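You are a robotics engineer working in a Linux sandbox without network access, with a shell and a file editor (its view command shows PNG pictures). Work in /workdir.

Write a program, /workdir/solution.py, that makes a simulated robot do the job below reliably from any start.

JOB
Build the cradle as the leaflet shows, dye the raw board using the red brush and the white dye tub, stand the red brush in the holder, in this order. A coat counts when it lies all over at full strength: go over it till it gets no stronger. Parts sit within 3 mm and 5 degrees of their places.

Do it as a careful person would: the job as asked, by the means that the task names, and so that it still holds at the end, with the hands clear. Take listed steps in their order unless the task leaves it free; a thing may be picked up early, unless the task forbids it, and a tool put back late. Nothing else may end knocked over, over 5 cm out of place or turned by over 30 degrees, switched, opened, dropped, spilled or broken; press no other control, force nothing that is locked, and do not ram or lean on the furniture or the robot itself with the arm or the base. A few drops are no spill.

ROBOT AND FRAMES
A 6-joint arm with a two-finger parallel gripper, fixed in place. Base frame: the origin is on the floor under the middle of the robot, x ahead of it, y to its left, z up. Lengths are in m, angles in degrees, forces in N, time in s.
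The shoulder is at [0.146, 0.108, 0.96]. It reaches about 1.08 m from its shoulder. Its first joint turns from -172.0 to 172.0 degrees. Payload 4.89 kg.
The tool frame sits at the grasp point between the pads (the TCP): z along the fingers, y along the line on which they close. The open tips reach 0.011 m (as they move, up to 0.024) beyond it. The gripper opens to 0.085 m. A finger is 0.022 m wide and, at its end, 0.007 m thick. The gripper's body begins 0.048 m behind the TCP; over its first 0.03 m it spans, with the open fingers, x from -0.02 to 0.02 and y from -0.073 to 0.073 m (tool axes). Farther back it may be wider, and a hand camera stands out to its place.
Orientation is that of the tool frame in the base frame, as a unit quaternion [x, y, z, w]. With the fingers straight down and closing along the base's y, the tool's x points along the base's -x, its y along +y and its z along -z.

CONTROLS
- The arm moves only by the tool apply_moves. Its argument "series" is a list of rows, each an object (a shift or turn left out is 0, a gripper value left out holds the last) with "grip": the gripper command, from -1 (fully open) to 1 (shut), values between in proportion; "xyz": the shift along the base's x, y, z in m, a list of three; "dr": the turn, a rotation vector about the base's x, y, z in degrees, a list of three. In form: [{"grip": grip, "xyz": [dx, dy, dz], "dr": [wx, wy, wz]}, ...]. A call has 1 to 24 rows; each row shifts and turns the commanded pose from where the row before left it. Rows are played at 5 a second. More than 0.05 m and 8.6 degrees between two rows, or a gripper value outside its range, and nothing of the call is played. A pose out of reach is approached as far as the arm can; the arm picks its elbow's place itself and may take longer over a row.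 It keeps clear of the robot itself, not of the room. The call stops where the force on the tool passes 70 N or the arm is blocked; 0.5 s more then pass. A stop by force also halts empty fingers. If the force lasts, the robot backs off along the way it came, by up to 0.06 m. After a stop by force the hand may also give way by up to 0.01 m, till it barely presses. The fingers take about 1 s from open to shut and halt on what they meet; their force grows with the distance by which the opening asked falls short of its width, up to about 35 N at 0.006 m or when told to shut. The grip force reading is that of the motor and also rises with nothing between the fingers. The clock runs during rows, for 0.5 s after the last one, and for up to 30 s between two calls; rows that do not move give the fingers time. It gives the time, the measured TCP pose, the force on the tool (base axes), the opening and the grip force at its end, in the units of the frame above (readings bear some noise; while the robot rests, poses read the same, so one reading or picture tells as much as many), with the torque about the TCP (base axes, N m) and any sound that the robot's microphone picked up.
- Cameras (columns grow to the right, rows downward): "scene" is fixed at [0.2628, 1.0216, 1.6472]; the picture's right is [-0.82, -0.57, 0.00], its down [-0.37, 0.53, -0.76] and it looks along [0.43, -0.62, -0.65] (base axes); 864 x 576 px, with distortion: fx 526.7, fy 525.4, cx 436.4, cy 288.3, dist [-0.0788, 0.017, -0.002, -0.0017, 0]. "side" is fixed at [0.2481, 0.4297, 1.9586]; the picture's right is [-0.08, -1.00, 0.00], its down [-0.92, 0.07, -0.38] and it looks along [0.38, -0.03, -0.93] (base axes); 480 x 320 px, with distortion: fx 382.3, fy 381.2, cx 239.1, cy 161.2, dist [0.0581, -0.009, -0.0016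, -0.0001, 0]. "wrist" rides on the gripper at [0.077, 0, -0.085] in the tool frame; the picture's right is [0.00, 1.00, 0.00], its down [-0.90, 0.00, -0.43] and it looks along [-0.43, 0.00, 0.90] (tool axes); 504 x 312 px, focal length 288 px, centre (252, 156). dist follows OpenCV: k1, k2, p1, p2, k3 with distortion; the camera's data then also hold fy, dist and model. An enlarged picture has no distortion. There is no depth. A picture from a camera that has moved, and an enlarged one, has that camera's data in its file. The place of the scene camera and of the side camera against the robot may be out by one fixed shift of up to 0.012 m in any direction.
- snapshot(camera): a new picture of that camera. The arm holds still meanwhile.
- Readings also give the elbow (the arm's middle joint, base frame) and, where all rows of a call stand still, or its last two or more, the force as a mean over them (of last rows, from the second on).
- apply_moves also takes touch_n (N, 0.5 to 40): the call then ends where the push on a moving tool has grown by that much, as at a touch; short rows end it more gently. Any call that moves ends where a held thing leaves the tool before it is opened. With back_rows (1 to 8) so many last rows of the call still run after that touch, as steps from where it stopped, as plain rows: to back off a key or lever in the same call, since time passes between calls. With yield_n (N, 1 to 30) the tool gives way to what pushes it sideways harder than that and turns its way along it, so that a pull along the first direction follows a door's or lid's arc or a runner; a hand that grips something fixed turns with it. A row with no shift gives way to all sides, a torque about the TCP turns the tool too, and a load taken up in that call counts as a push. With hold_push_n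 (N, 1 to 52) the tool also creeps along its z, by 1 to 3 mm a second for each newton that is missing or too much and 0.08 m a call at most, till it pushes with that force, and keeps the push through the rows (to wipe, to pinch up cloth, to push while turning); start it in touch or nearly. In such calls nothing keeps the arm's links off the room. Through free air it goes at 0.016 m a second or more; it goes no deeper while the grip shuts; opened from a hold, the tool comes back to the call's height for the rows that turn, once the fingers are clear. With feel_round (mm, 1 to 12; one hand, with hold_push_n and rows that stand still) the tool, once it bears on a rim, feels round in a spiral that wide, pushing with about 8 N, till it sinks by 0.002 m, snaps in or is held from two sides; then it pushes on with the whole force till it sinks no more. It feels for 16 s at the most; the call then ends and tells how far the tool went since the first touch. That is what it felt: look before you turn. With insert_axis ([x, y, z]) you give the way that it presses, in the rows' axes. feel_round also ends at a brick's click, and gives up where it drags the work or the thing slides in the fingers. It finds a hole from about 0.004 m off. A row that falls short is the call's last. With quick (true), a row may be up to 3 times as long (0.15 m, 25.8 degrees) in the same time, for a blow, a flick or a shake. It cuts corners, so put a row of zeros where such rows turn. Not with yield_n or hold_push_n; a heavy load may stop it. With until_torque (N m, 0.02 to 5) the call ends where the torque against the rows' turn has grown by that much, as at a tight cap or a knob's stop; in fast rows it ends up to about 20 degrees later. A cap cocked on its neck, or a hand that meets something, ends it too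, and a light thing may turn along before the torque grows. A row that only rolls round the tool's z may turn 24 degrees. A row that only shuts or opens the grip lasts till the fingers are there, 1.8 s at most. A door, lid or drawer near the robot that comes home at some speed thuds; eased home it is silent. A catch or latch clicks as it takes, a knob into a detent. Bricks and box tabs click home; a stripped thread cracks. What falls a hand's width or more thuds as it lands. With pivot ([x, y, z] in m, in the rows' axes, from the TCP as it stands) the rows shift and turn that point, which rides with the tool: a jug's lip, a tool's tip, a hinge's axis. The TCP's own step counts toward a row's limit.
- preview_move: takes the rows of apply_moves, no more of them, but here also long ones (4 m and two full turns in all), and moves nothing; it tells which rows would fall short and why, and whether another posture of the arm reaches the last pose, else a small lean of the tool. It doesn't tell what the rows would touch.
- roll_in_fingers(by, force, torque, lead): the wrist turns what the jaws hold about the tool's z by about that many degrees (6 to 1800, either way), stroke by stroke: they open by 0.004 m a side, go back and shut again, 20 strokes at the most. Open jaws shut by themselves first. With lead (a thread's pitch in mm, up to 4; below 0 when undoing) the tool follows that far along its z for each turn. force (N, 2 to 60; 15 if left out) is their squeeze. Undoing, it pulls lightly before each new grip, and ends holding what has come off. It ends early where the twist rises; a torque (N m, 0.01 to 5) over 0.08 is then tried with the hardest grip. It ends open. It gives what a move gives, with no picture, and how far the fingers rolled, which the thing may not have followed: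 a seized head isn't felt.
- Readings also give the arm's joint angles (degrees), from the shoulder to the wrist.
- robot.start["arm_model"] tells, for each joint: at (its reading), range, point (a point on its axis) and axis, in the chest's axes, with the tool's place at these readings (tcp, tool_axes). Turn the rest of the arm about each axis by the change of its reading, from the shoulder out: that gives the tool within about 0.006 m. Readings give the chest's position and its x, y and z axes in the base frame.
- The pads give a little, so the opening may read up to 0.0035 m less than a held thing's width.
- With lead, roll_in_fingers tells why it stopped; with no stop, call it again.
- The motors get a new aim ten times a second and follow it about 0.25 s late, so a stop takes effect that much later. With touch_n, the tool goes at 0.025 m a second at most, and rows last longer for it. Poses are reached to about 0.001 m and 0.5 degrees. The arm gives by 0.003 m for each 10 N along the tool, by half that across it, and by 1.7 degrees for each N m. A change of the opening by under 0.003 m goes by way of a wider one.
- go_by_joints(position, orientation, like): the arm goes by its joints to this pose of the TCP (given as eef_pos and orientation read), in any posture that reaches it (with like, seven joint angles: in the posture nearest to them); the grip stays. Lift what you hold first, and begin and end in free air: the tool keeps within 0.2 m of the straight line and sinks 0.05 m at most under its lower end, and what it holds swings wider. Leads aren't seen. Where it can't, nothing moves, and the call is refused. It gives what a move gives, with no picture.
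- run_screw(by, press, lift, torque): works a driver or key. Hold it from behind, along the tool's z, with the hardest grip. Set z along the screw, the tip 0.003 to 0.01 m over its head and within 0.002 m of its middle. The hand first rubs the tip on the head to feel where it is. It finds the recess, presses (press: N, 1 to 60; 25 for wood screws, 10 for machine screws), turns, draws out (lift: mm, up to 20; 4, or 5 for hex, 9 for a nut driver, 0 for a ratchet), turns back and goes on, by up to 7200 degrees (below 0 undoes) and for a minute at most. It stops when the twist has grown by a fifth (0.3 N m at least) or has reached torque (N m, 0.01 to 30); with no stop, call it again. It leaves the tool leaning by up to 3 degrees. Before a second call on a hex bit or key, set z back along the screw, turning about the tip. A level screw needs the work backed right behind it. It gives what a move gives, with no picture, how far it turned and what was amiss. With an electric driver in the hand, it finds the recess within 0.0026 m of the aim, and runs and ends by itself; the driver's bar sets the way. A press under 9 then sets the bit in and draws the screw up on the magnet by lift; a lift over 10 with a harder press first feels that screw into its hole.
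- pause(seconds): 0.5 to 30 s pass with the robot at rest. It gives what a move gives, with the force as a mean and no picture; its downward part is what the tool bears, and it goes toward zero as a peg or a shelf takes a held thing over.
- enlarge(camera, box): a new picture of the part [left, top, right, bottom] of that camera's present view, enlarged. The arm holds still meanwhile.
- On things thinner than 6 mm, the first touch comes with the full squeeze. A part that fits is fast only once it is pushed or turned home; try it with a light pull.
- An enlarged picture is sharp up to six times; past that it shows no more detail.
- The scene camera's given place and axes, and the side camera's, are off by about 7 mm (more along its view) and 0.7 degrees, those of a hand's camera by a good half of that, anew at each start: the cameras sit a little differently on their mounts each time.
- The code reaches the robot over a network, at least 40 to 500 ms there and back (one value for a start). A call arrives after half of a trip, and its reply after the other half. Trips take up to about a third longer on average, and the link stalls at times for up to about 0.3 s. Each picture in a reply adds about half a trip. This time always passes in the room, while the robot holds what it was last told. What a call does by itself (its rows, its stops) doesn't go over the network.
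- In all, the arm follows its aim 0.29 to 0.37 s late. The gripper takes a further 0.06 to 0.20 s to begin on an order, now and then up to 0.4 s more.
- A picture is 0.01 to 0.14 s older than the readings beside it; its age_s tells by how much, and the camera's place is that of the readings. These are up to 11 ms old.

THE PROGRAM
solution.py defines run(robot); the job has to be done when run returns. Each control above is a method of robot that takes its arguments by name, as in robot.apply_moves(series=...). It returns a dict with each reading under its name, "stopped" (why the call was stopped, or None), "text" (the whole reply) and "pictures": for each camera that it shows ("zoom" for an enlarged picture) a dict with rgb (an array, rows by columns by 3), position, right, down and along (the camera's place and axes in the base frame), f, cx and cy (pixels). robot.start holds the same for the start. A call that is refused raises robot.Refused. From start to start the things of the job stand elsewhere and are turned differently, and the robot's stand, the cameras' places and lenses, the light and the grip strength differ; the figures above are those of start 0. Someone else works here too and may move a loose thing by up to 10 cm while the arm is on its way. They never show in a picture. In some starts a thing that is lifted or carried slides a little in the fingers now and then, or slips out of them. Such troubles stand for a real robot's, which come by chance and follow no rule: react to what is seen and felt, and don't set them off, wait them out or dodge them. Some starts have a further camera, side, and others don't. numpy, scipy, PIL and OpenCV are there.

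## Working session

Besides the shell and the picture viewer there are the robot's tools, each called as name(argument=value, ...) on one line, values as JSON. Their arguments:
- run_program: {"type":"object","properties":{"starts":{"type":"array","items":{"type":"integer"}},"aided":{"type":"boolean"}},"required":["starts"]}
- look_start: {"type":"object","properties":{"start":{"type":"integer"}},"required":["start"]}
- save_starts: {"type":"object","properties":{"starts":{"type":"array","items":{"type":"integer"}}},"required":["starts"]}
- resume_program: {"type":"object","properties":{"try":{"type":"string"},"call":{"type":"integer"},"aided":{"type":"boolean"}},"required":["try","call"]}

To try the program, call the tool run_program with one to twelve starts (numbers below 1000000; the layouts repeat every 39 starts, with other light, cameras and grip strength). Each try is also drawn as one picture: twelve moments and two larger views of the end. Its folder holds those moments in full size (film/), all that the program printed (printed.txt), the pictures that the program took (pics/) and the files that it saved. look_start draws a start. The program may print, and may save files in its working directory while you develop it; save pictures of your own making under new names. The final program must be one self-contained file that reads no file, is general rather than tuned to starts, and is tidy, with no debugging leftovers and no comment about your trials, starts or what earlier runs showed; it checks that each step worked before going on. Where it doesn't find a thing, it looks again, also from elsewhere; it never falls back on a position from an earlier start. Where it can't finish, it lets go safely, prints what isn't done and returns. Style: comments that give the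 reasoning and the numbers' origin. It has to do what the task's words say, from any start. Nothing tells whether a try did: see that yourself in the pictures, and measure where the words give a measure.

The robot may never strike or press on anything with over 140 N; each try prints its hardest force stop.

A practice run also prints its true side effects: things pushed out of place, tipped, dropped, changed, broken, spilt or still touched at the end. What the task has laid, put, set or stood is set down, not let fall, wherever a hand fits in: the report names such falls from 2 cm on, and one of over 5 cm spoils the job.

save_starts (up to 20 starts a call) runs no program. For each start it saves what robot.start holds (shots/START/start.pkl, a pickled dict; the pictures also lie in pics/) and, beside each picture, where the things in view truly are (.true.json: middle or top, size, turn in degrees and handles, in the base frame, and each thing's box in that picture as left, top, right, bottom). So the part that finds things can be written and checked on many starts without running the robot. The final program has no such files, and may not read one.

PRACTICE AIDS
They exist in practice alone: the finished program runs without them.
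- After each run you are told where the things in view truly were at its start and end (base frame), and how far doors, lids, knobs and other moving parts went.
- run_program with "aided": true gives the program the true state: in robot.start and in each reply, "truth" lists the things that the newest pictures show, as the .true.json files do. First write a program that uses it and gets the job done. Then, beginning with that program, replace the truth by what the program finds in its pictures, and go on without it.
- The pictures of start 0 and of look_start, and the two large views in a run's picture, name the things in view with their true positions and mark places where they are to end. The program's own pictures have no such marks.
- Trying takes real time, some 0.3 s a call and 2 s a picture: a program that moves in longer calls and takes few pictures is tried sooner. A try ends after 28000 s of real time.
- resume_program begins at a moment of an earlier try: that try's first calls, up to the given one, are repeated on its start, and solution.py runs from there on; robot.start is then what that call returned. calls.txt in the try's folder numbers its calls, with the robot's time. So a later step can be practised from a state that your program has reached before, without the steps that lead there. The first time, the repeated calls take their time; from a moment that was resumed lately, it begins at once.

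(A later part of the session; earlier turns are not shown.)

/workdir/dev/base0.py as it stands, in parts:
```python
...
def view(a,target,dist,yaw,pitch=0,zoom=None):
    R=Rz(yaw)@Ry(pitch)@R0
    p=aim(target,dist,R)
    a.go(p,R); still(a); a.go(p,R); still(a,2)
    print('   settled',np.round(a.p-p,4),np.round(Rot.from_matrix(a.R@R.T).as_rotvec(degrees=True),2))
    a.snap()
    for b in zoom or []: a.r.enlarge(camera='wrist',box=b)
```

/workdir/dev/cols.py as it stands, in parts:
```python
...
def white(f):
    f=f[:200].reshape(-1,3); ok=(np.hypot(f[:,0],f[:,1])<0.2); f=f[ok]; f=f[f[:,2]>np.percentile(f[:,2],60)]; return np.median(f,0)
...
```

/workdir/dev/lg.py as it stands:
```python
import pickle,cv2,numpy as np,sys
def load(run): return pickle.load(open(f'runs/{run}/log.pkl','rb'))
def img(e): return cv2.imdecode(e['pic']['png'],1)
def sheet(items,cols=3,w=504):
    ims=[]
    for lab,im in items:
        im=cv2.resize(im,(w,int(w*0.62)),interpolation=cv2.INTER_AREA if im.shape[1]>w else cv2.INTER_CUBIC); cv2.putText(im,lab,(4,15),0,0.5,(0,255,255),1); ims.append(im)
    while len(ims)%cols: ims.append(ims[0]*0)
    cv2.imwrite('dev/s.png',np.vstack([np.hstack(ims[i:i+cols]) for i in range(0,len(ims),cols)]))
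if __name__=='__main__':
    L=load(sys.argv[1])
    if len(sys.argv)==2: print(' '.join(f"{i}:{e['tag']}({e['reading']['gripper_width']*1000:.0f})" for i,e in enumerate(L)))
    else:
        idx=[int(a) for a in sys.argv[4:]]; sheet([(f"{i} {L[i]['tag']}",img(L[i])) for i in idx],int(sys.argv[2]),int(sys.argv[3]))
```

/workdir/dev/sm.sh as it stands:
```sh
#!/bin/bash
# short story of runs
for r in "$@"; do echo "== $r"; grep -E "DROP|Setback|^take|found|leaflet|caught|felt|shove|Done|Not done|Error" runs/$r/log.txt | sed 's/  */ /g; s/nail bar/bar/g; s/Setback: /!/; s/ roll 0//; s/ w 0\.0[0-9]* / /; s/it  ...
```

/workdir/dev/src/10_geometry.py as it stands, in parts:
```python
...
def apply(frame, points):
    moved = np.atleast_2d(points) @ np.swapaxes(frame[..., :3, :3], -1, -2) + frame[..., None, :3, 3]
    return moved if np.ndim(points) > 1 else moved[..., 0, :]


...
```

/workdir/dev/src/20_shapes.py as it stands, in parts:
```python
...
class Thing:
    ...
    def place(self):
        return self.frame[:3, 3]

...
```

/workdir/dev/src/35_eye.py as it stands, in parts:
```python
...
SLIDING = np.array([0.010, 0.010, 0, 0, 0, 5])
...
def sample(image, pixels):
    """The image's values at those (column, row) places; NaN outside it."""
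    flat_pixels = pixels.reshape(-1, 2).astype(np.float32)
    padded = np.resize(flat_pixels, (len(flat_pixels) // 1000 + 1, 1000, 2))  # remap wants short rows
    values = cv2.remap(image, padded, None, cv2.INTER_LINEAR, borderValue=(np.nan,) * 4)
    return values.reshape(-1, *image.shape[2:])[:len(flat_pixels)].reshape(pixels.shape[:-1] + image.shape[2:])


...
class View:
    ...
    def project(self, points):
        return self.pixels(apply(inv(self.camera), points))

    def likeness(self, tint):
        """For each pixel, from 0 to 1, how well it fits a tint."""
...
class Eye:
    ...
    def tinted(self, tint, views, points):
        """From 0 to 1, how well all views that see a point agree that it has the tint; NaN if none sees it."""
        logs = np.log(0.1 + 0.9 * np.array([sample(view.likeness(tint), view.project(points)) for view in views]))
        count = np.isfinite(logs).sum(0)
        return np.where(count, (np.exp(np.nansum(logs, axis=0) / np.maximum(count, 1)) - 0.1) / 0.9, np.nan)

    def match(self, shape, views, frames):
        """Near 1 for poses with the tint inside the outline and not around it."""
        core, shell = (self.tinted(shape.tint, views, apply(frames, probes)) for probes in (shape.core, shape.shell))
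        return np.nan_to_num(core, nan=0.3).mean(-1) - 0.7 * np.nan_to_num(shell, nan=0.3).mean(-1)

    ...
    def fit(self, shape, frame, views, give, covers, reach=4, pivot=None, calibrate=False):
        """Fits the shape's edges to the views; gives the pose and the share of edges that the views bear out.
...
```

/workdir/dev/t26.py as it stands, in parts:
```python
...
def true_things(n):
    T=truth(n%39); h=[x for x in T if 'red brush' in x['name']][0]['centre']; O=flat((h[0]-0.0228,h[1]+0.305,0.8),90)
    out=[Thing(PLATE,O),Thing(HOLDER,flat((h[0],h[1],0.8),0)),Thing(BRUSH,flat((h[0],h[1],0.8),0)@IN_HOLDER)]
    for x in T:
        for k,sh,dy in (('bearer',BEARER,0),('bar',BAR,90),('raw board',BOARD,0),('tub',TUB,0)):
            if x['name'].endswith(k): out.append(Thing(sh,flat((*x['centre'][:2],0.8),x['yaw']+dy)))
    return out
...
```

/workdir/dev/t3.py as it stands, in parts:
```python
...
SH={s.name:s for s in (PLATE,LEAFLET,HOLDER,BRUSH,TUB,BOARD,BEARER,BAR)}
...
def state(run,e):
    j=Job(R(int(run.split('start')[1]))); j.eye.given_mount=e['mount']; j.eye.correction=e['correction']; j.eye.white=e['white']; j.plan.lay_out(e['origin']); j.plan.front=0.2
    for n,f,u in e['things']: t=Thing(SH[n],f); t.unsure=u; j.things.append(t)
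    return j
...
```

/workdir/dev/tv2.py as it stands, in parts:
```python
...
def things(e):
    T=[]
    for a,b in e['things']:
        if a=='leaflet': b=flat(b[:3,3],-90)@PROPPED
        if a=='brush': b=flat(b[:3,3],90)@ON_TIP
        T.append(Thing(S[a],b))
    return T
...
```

run_program(starts=[120,280,357,283,81,218,178,197,195,282,290,249], aided=true)

```text
start 120: the program ran to its end; ended at 1104 s after 673 calls; force stops 0; side effects: none; picture: runs/041_start120/film.png
truly, at the start (base frame, m): notched bearer middle [0.593, 0.53, 0.812], turned -96.0 degrees; short nail bar middle [0.619, -0.135, 0.818], turned -6.0 degrees; notched bearer middle [0.664, 0.59, 0.812], turned 87.0 degrees; short nail bar middle [0.706, -0.164, 0.818], turned 172.0 degrees; raw board middle [0.631, 0.241, 0.808], turned -92.0 degrees; red brush middle [0.778, -0.065, 0.886], turned -90.0 degrees; white dye tub middle [0.699, 0.027, 0.828], turned 144.0 degrees; holder top [0.778, -0.065, 0.804], turned -90.0 degrees
truly, at the end (base frame, m): notched bearer middle [0.713, 0.24, 0.821], turned -90.0 degrees; short nail bar middle [0.755, 0.145, 0.838], turned 90.0 degrees; notched bearer middle [0.797, 0.24, 0.821], turned 90.0 degrees; short nail bar middle [0.755, 0.336, 0.838], turned -90.0 degrees; raw board middle [0.756, 0.239, 0.864], turned -90.0 degrees; red brush middle [0.777, -0.065, 0.886], turned -90.0 degrees; white dye tub middle [0.699, 0.027, 0.828], turned 144.0 degrees
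Done: cradle built, board dyed, brush in its holder. | setbacks 5

start 280: the program ran to its end; ended at 56 s after 25 calls; force stops 0; side effects: none; picture: runs/041_start280/film.png
truly, at the start (base frame, m): notched bearer middle [0.736, 0.455, 0.812], turned -92.0 degrees; short nail bar middle [0.749, -0.088, 0.818], turned 4.0 degrees; notched bearer middle [0.813, 0.525, 0.812], turned -90.0 degrees; short nail bar middle [0.826, -0.123, 0.818], turned 157.0 degrees; raw board middle [0.77, 0.171, 0.808], turned -86.0 degrees; red brush middle [0.928, -0.115, 0.886], turned -90.0 degrees; white dye tub middle [0.945, -0.025, 0.828], turned -80.0 degrees
truly, at the end (base frame, m): notched bearer middle [0.736, 0.455, 0.812], turned -92.0 degrees; short nail bar middle [0.749, -0.088, 0.818], turned 4.0 degrees; notched bearer middle [0.813, 0.525, 0.812], turned -90.0 degrees; short nail bar middle [0.826, -0.123, 0.818], turned 157.0 degrees; raw board middle [0.77, 0.171, 0.808], turned -86.0 degrees; red brush middle [0.928, -0.115, 0.886], turned -90.0 degrees; white dye tub middle [0.945, -0.025, 0.828], turned -80.0 degrees; holder top [0.928, -0.115, 0.804], turned -90.0 degrees
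Not done: stopped early: did not find the board | setbacks 0

start 357: the program ran to its end; ended at 876 s after 466 calls; force stops 0; side effects: none; picture: runs/041_start357/film.png
truly, at the start (base frame, m): notched bearer middle [0.602, 0.459, 0.812], turned -88.0 degrees; short nail bar middle [0.766, -0.074, 0.818], turned -7.0 degrees; notched bearer middle [0.656, 0.448, 0.812], turned -91.0 degrees; short nail bar middle [0.627, -0.128, 0.818], turned 78.0 degrees; raw board middle [0.612, 0.165, 0.808], turned 84.0 degrees; red brush middle [0.778, -0.165, 0.886], turned -90.0 degrees; white dye tub middle [0.789, -0.271, 0.828], turned 77.0 degrees; holder top [0.778, -0.165, 0.804], turned -90.0 degrees
truly, at the end (base frame, m): notched bearer middle [0.797, 0.14, 0.821], turned -90.0 degrees; short nail bar middle [0.755, 0.045, 0.838], turned -90.0 degrees; notched bearer middle [0.713, 0.14, 0.821], turned -90.0 degrees; short nail bar middle [0.755, 0.236, 0.838], turned -90.0 degrees; raw board middle [0.755, 0.14, 0.864], turned 90.0 degrees; red brush middle [0.777, -0.165, 0.886], turned -90.0 degrees; white dye tub middle [0.789, -0.271, 0.828], turned 77.0 degrees; holder top [0.778, -0.165, 0.804], turned -90.0 degrees
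Done: cradle built, board dyed, brush in its holder. | setbacks 0

start 283: the program ran to its end; ended at 725 s after 408 calls; force stops 0; side effects: none; picture: runs/041_start283/film.png
truly, at the start (base frame, m): notched bearer middle [0.693, 0.364, 0.812], turned -96.0 degrees; short nail bar middle [0.733, -0.15, 0.818], turned -5.0 degrees; notched bearer middle [0.757, 0.459, 0.812], turned -86.0 degrees; short nail bar middle [0.794, -0.286, 0.818], turned 176.0 degrees; raw board middle [0.729, 0.104, 0.808], turned -91.0 degrees; red brush middle [0.878, -0.165, 0.886], turned -90.0 degrees; white dye tub middle [0.881, -0.058, 0.828], turned -77.0 degrees; holder top [0.878, -0.165, 0.804], turned -90.0 degrees
truly, at the end (base frame, m): notched bearer middle [0.897, 0.14, 0.821], turned -90.0 degrees; short nail bar middle [0.856, 0.235, 0.838], turned -90.0 degrees; notched bearer middle [0.813, 0.14, 0.821], turned -90.0 degrees; short nail bar middle [0.855, 0.045, 0.838], turned -90.0 degrees; raw board middle [0.855, 0.14, 0.864], turned -90.0 degrees; red brush middle [0.877, -0.165, 0.886], turned -90.0 degrees; white dye tub middle [0.881, -0.058, 0.828], turned -77.0 degrees; holder top [0.878, -0.165, 0.804], turned -90.0 degrees
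Done: cradle built, board dyed, brush in its holder. | setbacks 0

start 81: the program ran to its end; ended at 872 s after 424 calls; force stops 0; side effects: none; picture: runs/041_start81/film.png
truly, at the start (base frame, m): notched bearer middle [0.593, 0.53, 0.812], turned -96.0 degrees; short nail bar middle [0.619, -0.135, 0.818], turned -6.0 degrees; notched bearer middle [0.664, 0.59, 0.812], turned 87.0 degrees; short nail bar middle [0.706, -0.164, 0.818], turned 172.0 degrees; raw board middle [0.631, 0.241, 0.808], turned -92.0 degrees; red brush middle [0.778, -0.065, 0.886], turned -90.0 degrees; white dye tub middle [0.699, 0.027, 0.828], turned 144.0 degrees
truly, at the end (base frame, m): notched bearer middle [0.713, 0.24, 0.821], turned -90.0 degrees; short nail bar middle [0.754, 0.335, 0.838], turned -90.0 degrees; notched bearer middle [0.797, 0.24, 0.821], turned 90.0 degrees; short nail bar middle [0.755, 0.144, 0.838], turned -90.0 degrees; raw board middle [0.755, 0.24, 0.864], turned -90.0 degrees; red brush middle [0.777, -0.065, 0.886], turned -90.0 degrees; white dye tub middle [0.699, 0.027, 0.828], turned 144.0 degrees
Done: cradle built, board dyed, brush in its holder. | setbacks 0

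start 218: the program ran to its end; ended at 745 s after 408 calls; force stops 0; side effects: none; picture: runs/041_start218/film.png
truly, at the start (base frame, m): notched bearer middle [0.759, 0.541, 0.812], turned -92.0 degrees; short nail bar middle [0.753, -0.007, 0.818], turned 20.0 degrees; notched bearer middle [0.821, 0.57, 0.812], turned 84.0 degrees; short nail bar middle [0.887, -0.121, 0.818], turned -88.0 degrees; raw board middle [0.759, 0.282, 0.808], turned -74.0 degrees; red brush middle [0.928, -0.015, 0.886], turned -90.0 degrees; white dye tub middle [0.871, 0.08, 0.828], turned -112.0 degrees
truly, at the end (base frame, m): notched bearer middle [0.947, 0.29, 0.821], turned -90.0 degrees; short nail bar middle [0.905, 0.195, 0.838], turned -90.0 degrees; notched bearer middle [0.863, 0.29, 0.821], turned 90.0 degrees; short nail bar middle [0.905, 0.385, 0.838], turned -90.0 degrees; raw board middle [0.906, 0.29, 0.864], turned -90.0 degrees; red brush middle [0.928, -0.012, 0.887], turned -90.0 degrees; white dye tub middle [0.871, 0.08, 0.828], turned -112.0 degrees; holder top [0.928, -0.015, 0.804], turned -90.0 degrees
Done: cradle built, board dyed, brush in its holder. | setbacks 0

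start 178: the program ran to its end; ended at 1243 s after 614 calls; force stops 0; side effects: none; picture: runs/041_start178/film.png
truly, at the start (base frame, m): notched bearer middle [0.701, 0.499, 0.812], turned -91.0 degrees; short nail bar middle [0.707, -0.064, 0.818], turned -174.0 degrees; notched bearer middle [0.757, 0.479, 0.812], turned -87.0 degrees; short nail bar middle [0.824, -0.004, 0.818], turned 38.0 degrees; raw board middle [0.709, 0.172, 0.808], turned -85.0 degrees; red brush middle [0.878, -0.115, 0.886], turned -90.0 degrees; white dye tub middle [0.862, -0.226, 0.828], turned -156.0 degrees; holder top [0.878, -0.115, 0.804], turned -90.0 degrees
truly, at the end (base frame, m): notched bearer middle [0.897, 0.19, 0.821], turned -90.0 degrees; short nail bar middle [0.855, 0.285, 0.838], turned -90.0 degrees; notched bearer middle [0.813, 0.19, 0.821], turned -90.0 degrees; short nail bar middle [0.854, 0.095, 0.838], turned -90.0 degrees; raw board middle [0.855, 0.191, 0.864], turned -90.0 degrees; red brush middle [0.877, -0.115, 0.886], turned -91.0 degrees; white dye tub middle [0.862, -0.226, 0.828], turned -156.0 degrees; holder top [0.878, -0.115, 0.804], turned -90.0 degrees
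Done: cradle built, board dyed, brush in its holder. | setbacks 3

start 197: the program ran to its end; ended at 77 s after 34 calls; force stops 0; side effects: none; picture: runs/041_start197/film.png
truly, at the start (base frame, m): notched bearer middle [0.71, 0.55, 0.812], turned -89.0 degrees; short nail bar middle [0.705, -0.006, 0.818], turned 163.0 degrees; notched bearer middle [0.768, 0.525, 0.812], turned -85.0 degrees; short nail bar middle [0.789, -0.176, 0.818], turned 107.0 degrees; raw board middle [0.708, 0.244, 0.808], turned -88.0 degrees; red brush middle [0.878, -0.065, 0.886], turned -90.0 degrees; white dye tub middle [0.841, 0.027, 0.828], turned 40.0 degrees; holder top [0.878, -0.065, 0.804], turned -90.0 degrees
truly, at the end (base frame, m): notched bearer middle [0.71, 0.55, 0.812], turned -89.0 degrees; short nail bar middle [0.705, -0.006, 0.818], turned 163.0 degrees; notched bearer middle [0.768, 0.525, 0.812], turned -85.0 degrees; short nail bar middle [0.789, -0.176, 0.818], turned 107.0 degrees; raw board middle [0.708, 0.244, 0.808], turned -88.0 degrees; red brush middle [0.878, -0.065, 0.886], turned -90.0 degrees; white dye tub middle [0.841, 0.027, 0.828], turned 40.0 degrees; holder top [0.878, -0.065, 0.804], turned -90.0 degrees
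Not done: stopped early: did not find the bearer | setbacks 0

start 195: the program ran to its end; ended at 746 s after 417 calls; force stops 0; side effects: none; picture: runs/041_start195/film.png
truly, at the start (base frame, m): notched bearer middle [0.573, 0.597, 0.812], turned 92.0 degrees; short nail bar middle [0.613, 0.009, 0.818], turned 0.0 degrees; notched bearer middle [0.67, 0.578, 0.812], turned -86.0 degrees; short nail bar middle [0.667, 0.042, 0.818], turned 1.0 degrees; raw board middle [0.615, 0.274, 0.808], turned -95.0 degrees; red brush middle [0.778, -0.015, 0.886], turned -90.0 degrees; white dye tub middle [0.777, 0.097, 0.828], turned -91.0 degrees; holder top [0.778, -0.015, 0.804], turned -90.0 degrees
truly, at the end (base frame, m): notched bearer middle [0.797, 0.29, 0.821], turned 90.0 degrees; short nail bar middle [0.755, 0.385, 0.838], turned -90.0 degrees; notched bearer middle [0.713, 0.29, 0.821], turned -90.0 degrees; short nail bar middle [0.756, 0.194, 0.838], turned -90.0 degrees; raw board middle [0.755, 0.289, 0.864], turned -90.0 degrees; red brush middle [0.778, -0.015, 0.886], turned -90.0 degrees; white dye tub middle [0.777, 0.097, 0.828], turned -91.0 degrees; holder top [0.778, -0.015, 0.804], turned -90.0 degrees
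Done: cradle built, board dyed, brush in its holder. | setbacks 0

start 282: the program ran to its end; ended at 798 s after 405 calls; force stops 0; side effects: none; picture: runs/041_start282/film.png
truly, at the start (base frame, m): notched bearer middle [0.66, 0.572, 0.812], turned -91.0 degrees; short nail bar middle [0.653, -0.024, 0.818], turned 177.0 degrees; notched bearer middle [0.709, 0.555, 0.812], turned -89.0 degrees; short nail bar middle [0.731, 0.024, 0.818], turned -14.0 degrees; raw board middle [0.646, 0.216, 0.808], turned -90.0 degrees; red brush middle [0.828, -0.065, 0.886], turned -90.0 degrees; white dye tub middle [0.841, 0.051, 0.828], turned -77.0 degrees; holder top [0.828, -0.065, 0.804], turned -90.0 degrees
truly, at the end (base frame, m): notched bearer middle [0.847, 0.24, 0.821], turned -90.0 degrees; short nail bar middle [0.805, 0.336, 0.838], turned -90.0 degrees; notched bearer middle [0.763, 0.24, 0.821], turned -90.0 degrees; short nail bar middle [0.805, 0.145, 0.838], turned -90.0 degrees; raw board middle [0.805, 0.241, 0.864], turned -90.0 degrees; red brush middle [0.828, -0.065, 0.886], turned -90.0 degrees; white dye tub middle [0.841, 0.051, 0.828], turned -77.0 degrees; holder top [0.828, -0.065, 0.804], turned -90.0 degrees
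Done: cradle built, board dyed, brush in its holder. | setbacks 0

start 290: the program ran to its end; ended at 753 s after 411 calls; force stops 0; side effects: none; picture: runs/041_start290/film.png
truly, at the start (base frame, m): notched bearer middle [0.646, 0.591, 0.812], turned 95.0 degrees; short nail bar middle [0.697, 0.069, 0.818], turned -160.0 degrees; notched bearer middle [0.725, 0.608, 0.812], turned -89.0 degrees; short nail bar middle [0.795, -0.097, 0.818], turned -72.0 degrees; raw board middle [0.67, 0.3, 0.808], turned -102.0 degrees; red brush middle [0.828, -0.015, 0.886], turned -90.0 degrees; white dye tub middle [0.835, 0.084, 0.828], turned 12.0 degrees; holder top [0.828, -0.015, 0.804], turned -90.0 degrees
truly, at the end (base frame, m): notched bearer middle [0.847, 0.29, 0.821], turned 90.0 degrees; short nail bar middle [0.805, 0.194, 0.838], turned -90.0 degrees; notched bearer middle [0.763, 0.29, 0.821], turned -90.0 degrees; short nail bar middle [0.805, 0.385, 0.838], turned -90.0 degrees; raw board middle [0.805, 0.289, 0.864], turned -90.0 degrees; red brush middle [0.828, -0.011, 0.886], turned -90.0 degrees; white dye tub middle [0.835, 0.084, 0.828], turned 12.0 degrees; holder top [0.828, -0.015, 0.804], turned -90.0 degrees
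Done: cradle built, board dyed, brush in its holder. | setbacks 0

start 249: the program ran to its end; ended at 840 s after 486 calls; force stops 0; side effects: none; picture: runs/041_start249/film.png
truly, at the start (base frame, m): notched bearer middle [0.705, 0.511, 0.812], turned -86.0 degrees; short nail bar middle [0.718, -0.114, 0.818], turned 2.0 degrees; notched bearer middle [0.759, 0.477, 0.812], turned -88.0 degrees; short nail bar middle [0.809, -0.138, 0.818], turned -177.0 degrees; raw board middle [0.702, 0.216, 0.808], turned -84.0 degrees; red brush middle [0.878, -0.115, 0.886], turned -90.0 degrees; white dye tub middle [0.9, -0.013, 0.828], turned -2.0 degrees; holder top [0.878, -0.115, 0.804], turned -90.0 degrees
truly, at the end (base frame, m): notched bearer middle [0.813, 0.19, 0.821], turned -90.0 degrees; short nail bar middle [0.854, 0.285, 0.838], turned -90.0 degrees; notched bearer middle [0.897, 0.19, 0.821], turned -90.0 degrees; short nail bar middle [0.855, 0.096, 0.838], turned -90.0 degrees; raw board middle [0.855, 0.19, 0.864], turned -90.0 degrees; red brush middle [0.878, -0.116, 0.886], turned -90.0 degrees; white dye tub middle [0.9, -0.013, 0.828], turned -2.0 degrees; holder top [0.878, -0.115, 0.804], turned -90.0 degrees
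Done: cradle built, board dyed, brush in its holder. | setbacks 1
```

```bash
cd /workdir; W=120 N=40 dev/sm.sh 041_start120 041_start178; grep -n "nail bar" runs/041_start120/log.txt | cut -c1-130 | head -12; python3 - <<'EOF'
import sys; sys.path[:0]=['dev']
import lg
A=lg.load('041_start280'); B=lg.load('041_start197'); C=lg.load('041_start120')
lg.sheet([(f'280 {i}',lg.img(A[i])) for i in (1,4,9)]+[(f'197 {i}',lg.img(B[i])) for i in (1,2,8)]+[(f'120 {i}',lg.img(C[i])) for i in (0,1,2)],3,504)
EOF
```

```text
== 041_start120
 leaflet [360.9 35.2 0. ] -90.3 
take bearer t=29.9 cost 0.6 at [ 4. 0. 29.] z [ 0.01 0.26 -0.97]
take bearer t=95.7 cost 0.6 at [-4. 0. 29.] z [ 0.03 0.26 -0.97]
!the bearer is not where it was
 found q0.91 [0.644 0.502 0.799] bearer err [ 0.9 1.5 -0.9] yaw -0.5
take bearer t=126.3 cost 0.6 at [-4. 0. 29.] z [-0.03 -0.26 -0.97]
take bar t=187.6 cost 3.1 at [-19. 0. 26.] z [ 0.08 0.76 -0.64]
 felt True at [-1.6 0.1 -2.3] in 12s
 felt False at [-0.6 -0.5 0.2] in 56s
 felt True at [-1.9 0.6 -2.2] in 3s
 felt False at [-1.9 -0.5 0.2] in 56s
!the bar would not go into its place
!slip
 found q0.84 [0.596 0.46 0.814] bar err [ 0.1 1.7 -1. ] yaw 179.7 tilt 90/90
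take bar t=411.8 cost 4.1 at [-18. 0. 29.] z [-0.06 -0.42 -0.91]
!slip
 found q0.90 [ 0.707 -0.161 0.799] bar err [ 0.2 1.8 -0.9] yaw -0.2
take bar t=457.4 cost 4.7 at [-18. 0. 29.] z [-0.06 -0.42 -0.91]
take bar t=516.3 cost 4.5 at [-67. -14. 9.] z [ 0.06 0.5 -0.87]
take bar t=584.2 cost 1.4 at [-7. 0. 29.] z [ 0.61 0.62 -0.5 ]
!the bar lies otherwise than was planned for
take bar t=596.5 cost 1.2 at [ 7. 0. 29.] z [ 0.61 0.62 -0.5 ]
take board t=663.0 cost 0.5 at [-0. 0. 22.] z [ 0. 0. -1.]
take red brush t=736.0 cost 0.3 at [50. 2. 6.] z [ 0.42 -0.01 -0.91]
Done: cradle built, board dyed, brush in its holder.
== 041_start178
 leaflet [357. 44.7 0. ] -89.5 
take bearer t=35.0 cost 0.5 at [-0. 0. 27.] z [-0. -0. -1.]
take bearer t=115.3 cost 0.5 at [-0. 0. 27.] z [ 0. -0. -1.]
take bar t=184.2 cost 4.6 at [-22. 0. 27.] z [ 0.08 -0.7 -0.71]
take bar t=253.0 cost 0.9 at [-0. 0. 26.] z [-0. 0. -1.]
take board t=318.1 cost 0.5 at [-0. 0. 22.] z [-0. 0. -1.]
!slip
 found q0.82 [0.711 0.172 0.8 ] board err [ 1.3 -0.6 -0.1] yaw 0.4
take board t=378.1 cost 0.5 at [-0. 0. 22.] z [-0. 0. -1.]
take red brush t=471.7 cost 0.6 at [ 58. -14. 6.] z [ 0.35 0. -0.94]
!slip
 found q0.71 [ 0.839 -0.074 0.8 ] red brush err [ 1.5 -0.4 -0.4] tilt 90/90
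take red brush t=540.6 cost 7.1 at [-37. 0. 29.] z [ 0. -0.5 -0.87]
!slip
 found q0.56 [ 0.838 -0.064 0.8 ] red brush err [ 1.5 -1.4 -0.4] tilt 90/90
take red brush t=601.5 cost 7.1 at [-37. 0. 29.] z [-0.08 -0.49 -0.87]
take red brush t=675.5 cost 2.1 at [57. 0. 24.] z [ 0.61 0.61 -0.51]
take red brush t=814.4 cost 0.6 at [ 58. -14. 6.] z [ 0.35 -0. -0.94]
Done: cradle built, board dyed, brush in its holder.
9:   nail bar [-375.4  135.6    0. ] 83.8 err [ 0.6  1.  -0.9] yaw -0.2 
10:   nail bar [-403.8   49.4    0. ] -97.7 err [-0.1  1.6 -0.9] yaw 0.3
33:take nail bar t=187.6 cost 3.1 roll 0 w 0.030 at [-19.   0.  26.] z [ 0.08  0.76 -0.64]
34:   sight #23/1 q0.96 nail bar err [ 0.5  0.8 -0.9] yaw -0.4
35:   sight #24/1 q0.96 nail bar err [ 0.7  1.  -0.9] yaw -0.3
36:   hold #25 q0.99 moved [-0.4 -0.2  0.6] [ 0.   0.2 -0. ] nail bar err [ 0.6  0.9 -0.1] yaw -0.5
37:   hold #26 q0.58 moved [-0.7 -0.1 -1.2] [-0.   1.  -0.3] nail bar err [-0.  -0.4 12.6] yaw -0.4 tilt 1/2
42:   hold #27 q0.76 moved [ 0.9  1.2 -2.6] [-0.  -0.7  0.4] nail bar err [0.8 1.  8. ] yaw 0.5 tilt 1/10
47:Setback: the nail bar would not go into its place
49:find_again nail bar [0.604 0.405 0.958] # 28
50:   found q0.84 [0.596 0.46  0.814] nail bar err [ 0.1  1.7 -1. ] yaw 179.7 tilt 90/90
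51:take nail bar t=411.8 cost 4.1 roll 0 w 0.030 at [-18.   0.  29.] z [-0.06 -0.42 -0.91]
```

View /workdir/dev/s.png

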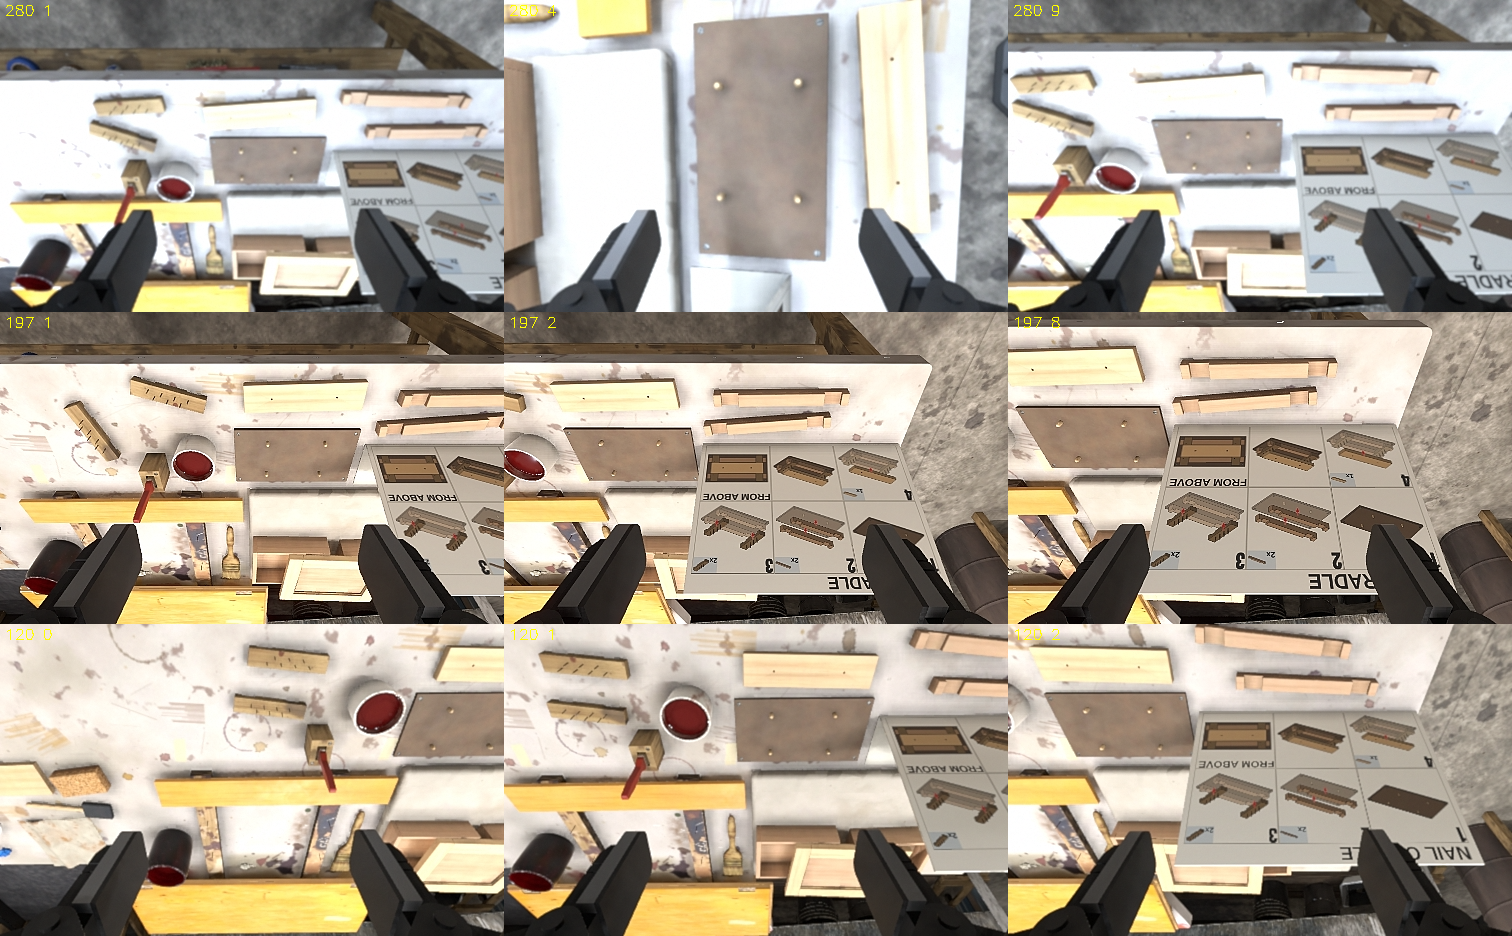

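```bash
cd /workdir; sed -n '51,90p' runs/041_start120/log.txt | grep -v "pressed\|seat\|felt" | cut -c1-125; cat > dev/t31.py <<'EOF'
import sys; sys.path[:0]=['.','dev']
from t26 import *
run=sys.argv[1]; L=lg.load(run); j=state(run,L[-1]); n=int(run.split('start')[1]); V=[view(j,e) for e in L[:3]]; print(j.eye.white,np.exp(j.eye.white[2]),np.mean([v.clipped.any(2) for v in V]))
sh=SH[sys.argv[2]]
for t in true_things(n):
    if t.shape is sh:
        f,b=j.eye.fit(sh,t.frame,V,SLIDING,j.plan.fixtures); print(b,j.eye.match(sh,V,f),[np.nanmean(j.eye.tinted(sh.tint,V,apply(f,p))).round(2) for p in(sh.core,sh.shell)])
        c=np.concatenate([sample(v.colour,v.project(apply(f,sh.core))) for v in V])-j.eye.white; c=c[np.isfinite(c[:,0])]
        print(np.percentile(np.column_stack([np.degrees(np.arctan2(c[:,1],c[:,0])),np.hypot(c[:,0],c[:,1]),c[:,2]]),(10,50,90),axis=0).T.round(2).tolist())
print([(t.shape.name,t.place.round(3)) for t in j.things[4:]])
C=lg.load('041_start120')
lg.sheet([('like',cv2.cvtColor((np.nan_to_num(v.likeness(sh.tint))*255).astype(np.uint8),8)) for v in V[2:]]+[(str(i),lg.img(C[i])) for i in map(int,sys.argv[3:])],3,504)
EOF
python3 dev/t31.py 041_start197 bearer 25 26 27 48 49
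```

```text
take nail bar t=411.8 cost 4.1 roll 0 w 0.030 at [-18.   0.  29.] z [-0.06 -0.42 -0.91]
   sight #31/1 q0.98 nail bar err [-0.1  1.4 -0.9] yaw 0.3
   sight #32/1 q0.96 nail bar err [ 0.2  1.8 -0.9] yaw 0.4
Setback: it slipped out of the fingers
find_again nail bar [ 0.707 -0.162  0.816] # 33
   found q0.90 [ 0.707 -0.161  0.799] nail bar err [ 0.2  1.8 -0.9] yaw -0.2
take nail bar t=457.4 cost 4.7 roll 0 w 0.030 at [-18.   0.  29.] z [-0.06 -0.42 -0.91]
   sight #36/1 q0.96 nail bar err [-0.   1.7 -0.9] yaw -0.1
   sight #37/1 q0.96 nail bar err [ 0.   1.8 -0.9] yaw 0.0
   hold #38 q0.97 moved [-0.2  0.1 -0.4] [-0.  -0.2 -0. ] nail bar err [ 0.   1.4 -1.7] yaw -0.2
   hold #39 q0.85 moved [ 0.5  1.  -2. ] [-0.   0.8 -0.2] nail bar err [-1.9  1.5 -0.4] yaw -0.1 tilt 1/4
   sight #40/1 q0.81 nail bar err [-0.1  0.8 -2.9] yaw 0.6 tilt 0/2
   staged 4.5 [226. 144.  68.]
take nail bar t=516.3 cost 4.5 roll 0 w 0.018 at [-67. -14.   9.] z [ 0.06  0.5  -0.87]
   sight #41/1 q0.94 nail bar err [ 0.2  1.8 -1. ] yaw 179.7 tilt 90/90
   sight #42/1 q0.85 nail bar err [ 0.1  1.5 -1. ] yaw 179.6 tilt 90/90
   hold #43 q0.91 moved [-0.2 -0.3 -0.6] [-0.1 -0.1 -0.6] nail bar err [ 0.   1.3 -0.3] yaw -32.3 tilt 90/90
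   hold #44 q0.83 moved [ 1.1 -3.6 -0.4] [ 0.  -0.  -2.4] nail bar err [-2.  3. -2.] yaw -90.2 tilt 90/90
   sight #45/1 q0.94 nail bar err [ 0.5  1.3 -0.9] yaw -135.7 tilt 90/90
take nail bar t=584.2 cost 1.4 roll 0 w 0.030 at [-7.  0. 29.] z [ 0.61  0.62 -0.5 ]
   sight #46/1 q0.94 nail bar err [ 0.5  1.2 -0.9] yaw -135.9 tilt 90/90
   sight #47/1 q0.90 nail bar err [ 0.3  1.1 -0.9] yaw -136.0 tilt 90/90
Setback: the nail bar lies otherwise than was planned for
take nail bar t=596.5 cost 1.2 roll 0 w 0.030 at [ 7.  0. 29.] z [ 0.61  0.62 -0.5 ]
   sight #48/1 q0.88 nail bar err [ 0.5  1.4 -0.9] yaw 89.6 tilt 90/90
   sight #49/1 q0.77 nail bar err [ 1.   1.9 -0.9] yaw 89.7 tilt 90/90
   hold #50 q0.98 moved [ 0.5  0.5 -0. ] [ 0.  -0.2 -0.1] nail bar err [ 0.6  0.8 -1.1] yaw 72.1 tilt 90/90
   hold #51 q0.97 moved [ 1.   0.4 -0.5] [-0.  -0.5 -0. ] nail bar err [ 0.6  0.6 -1.1] yaw 179.8
   sight #52/1 q0.79 nail bar err [ 0.3  1.4 -0.9] yaw -179.9
take board t=663.0 cost 0.5 roll 0 w 0.056 at [-0.  0. 22.] z [ 0.  0. -1.]
   sight #53/1 q0.88 board err [ 0.4  1.8 -0.6] yaw 0.5
   sight #54/1 q0.95 board err [-0.   2.2 -0.6] yaw 0.5
   hold #55 q0.99 moved [-0.  -0.4 -0.2] [-0.   0.  -0.1] board err [ 0.4  2.1 -1.2] yaw 0.5
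   hold #56 q0.89 moved [ 0.   0.3 -0. ] [ 0.  -0.1 -0.1] board err [-0.3  1.7 -1.5] yaw 0.0 tilt 0/1
[0.06597754 0.07355147 5.5159826 ] 248.63419 0.16120183828517162
0.9220230870607218 0.17659335810737647 [np.float64(0.33), np.float64(0.22)]
[[44.46, 59.77, 70.06], [0.13, 0.15, 0.28], [-1.16, -0.17, -0.1]]
0.9195028460362592 0.222601258808382 [np.float64(0.33), np.float64(0.16)]
[[41.96, 57.23, 69.78], [0.12, 0.16, 0.31], [-1.22, -0.2, -0.11]]
[('white dye tub', array([0.841, 0.026, 0.8  ])), ('board', array([0.708, 0.243, 0.8  ])), ('bearer', array([0.709, 0.576, 0.8  ]))]
```

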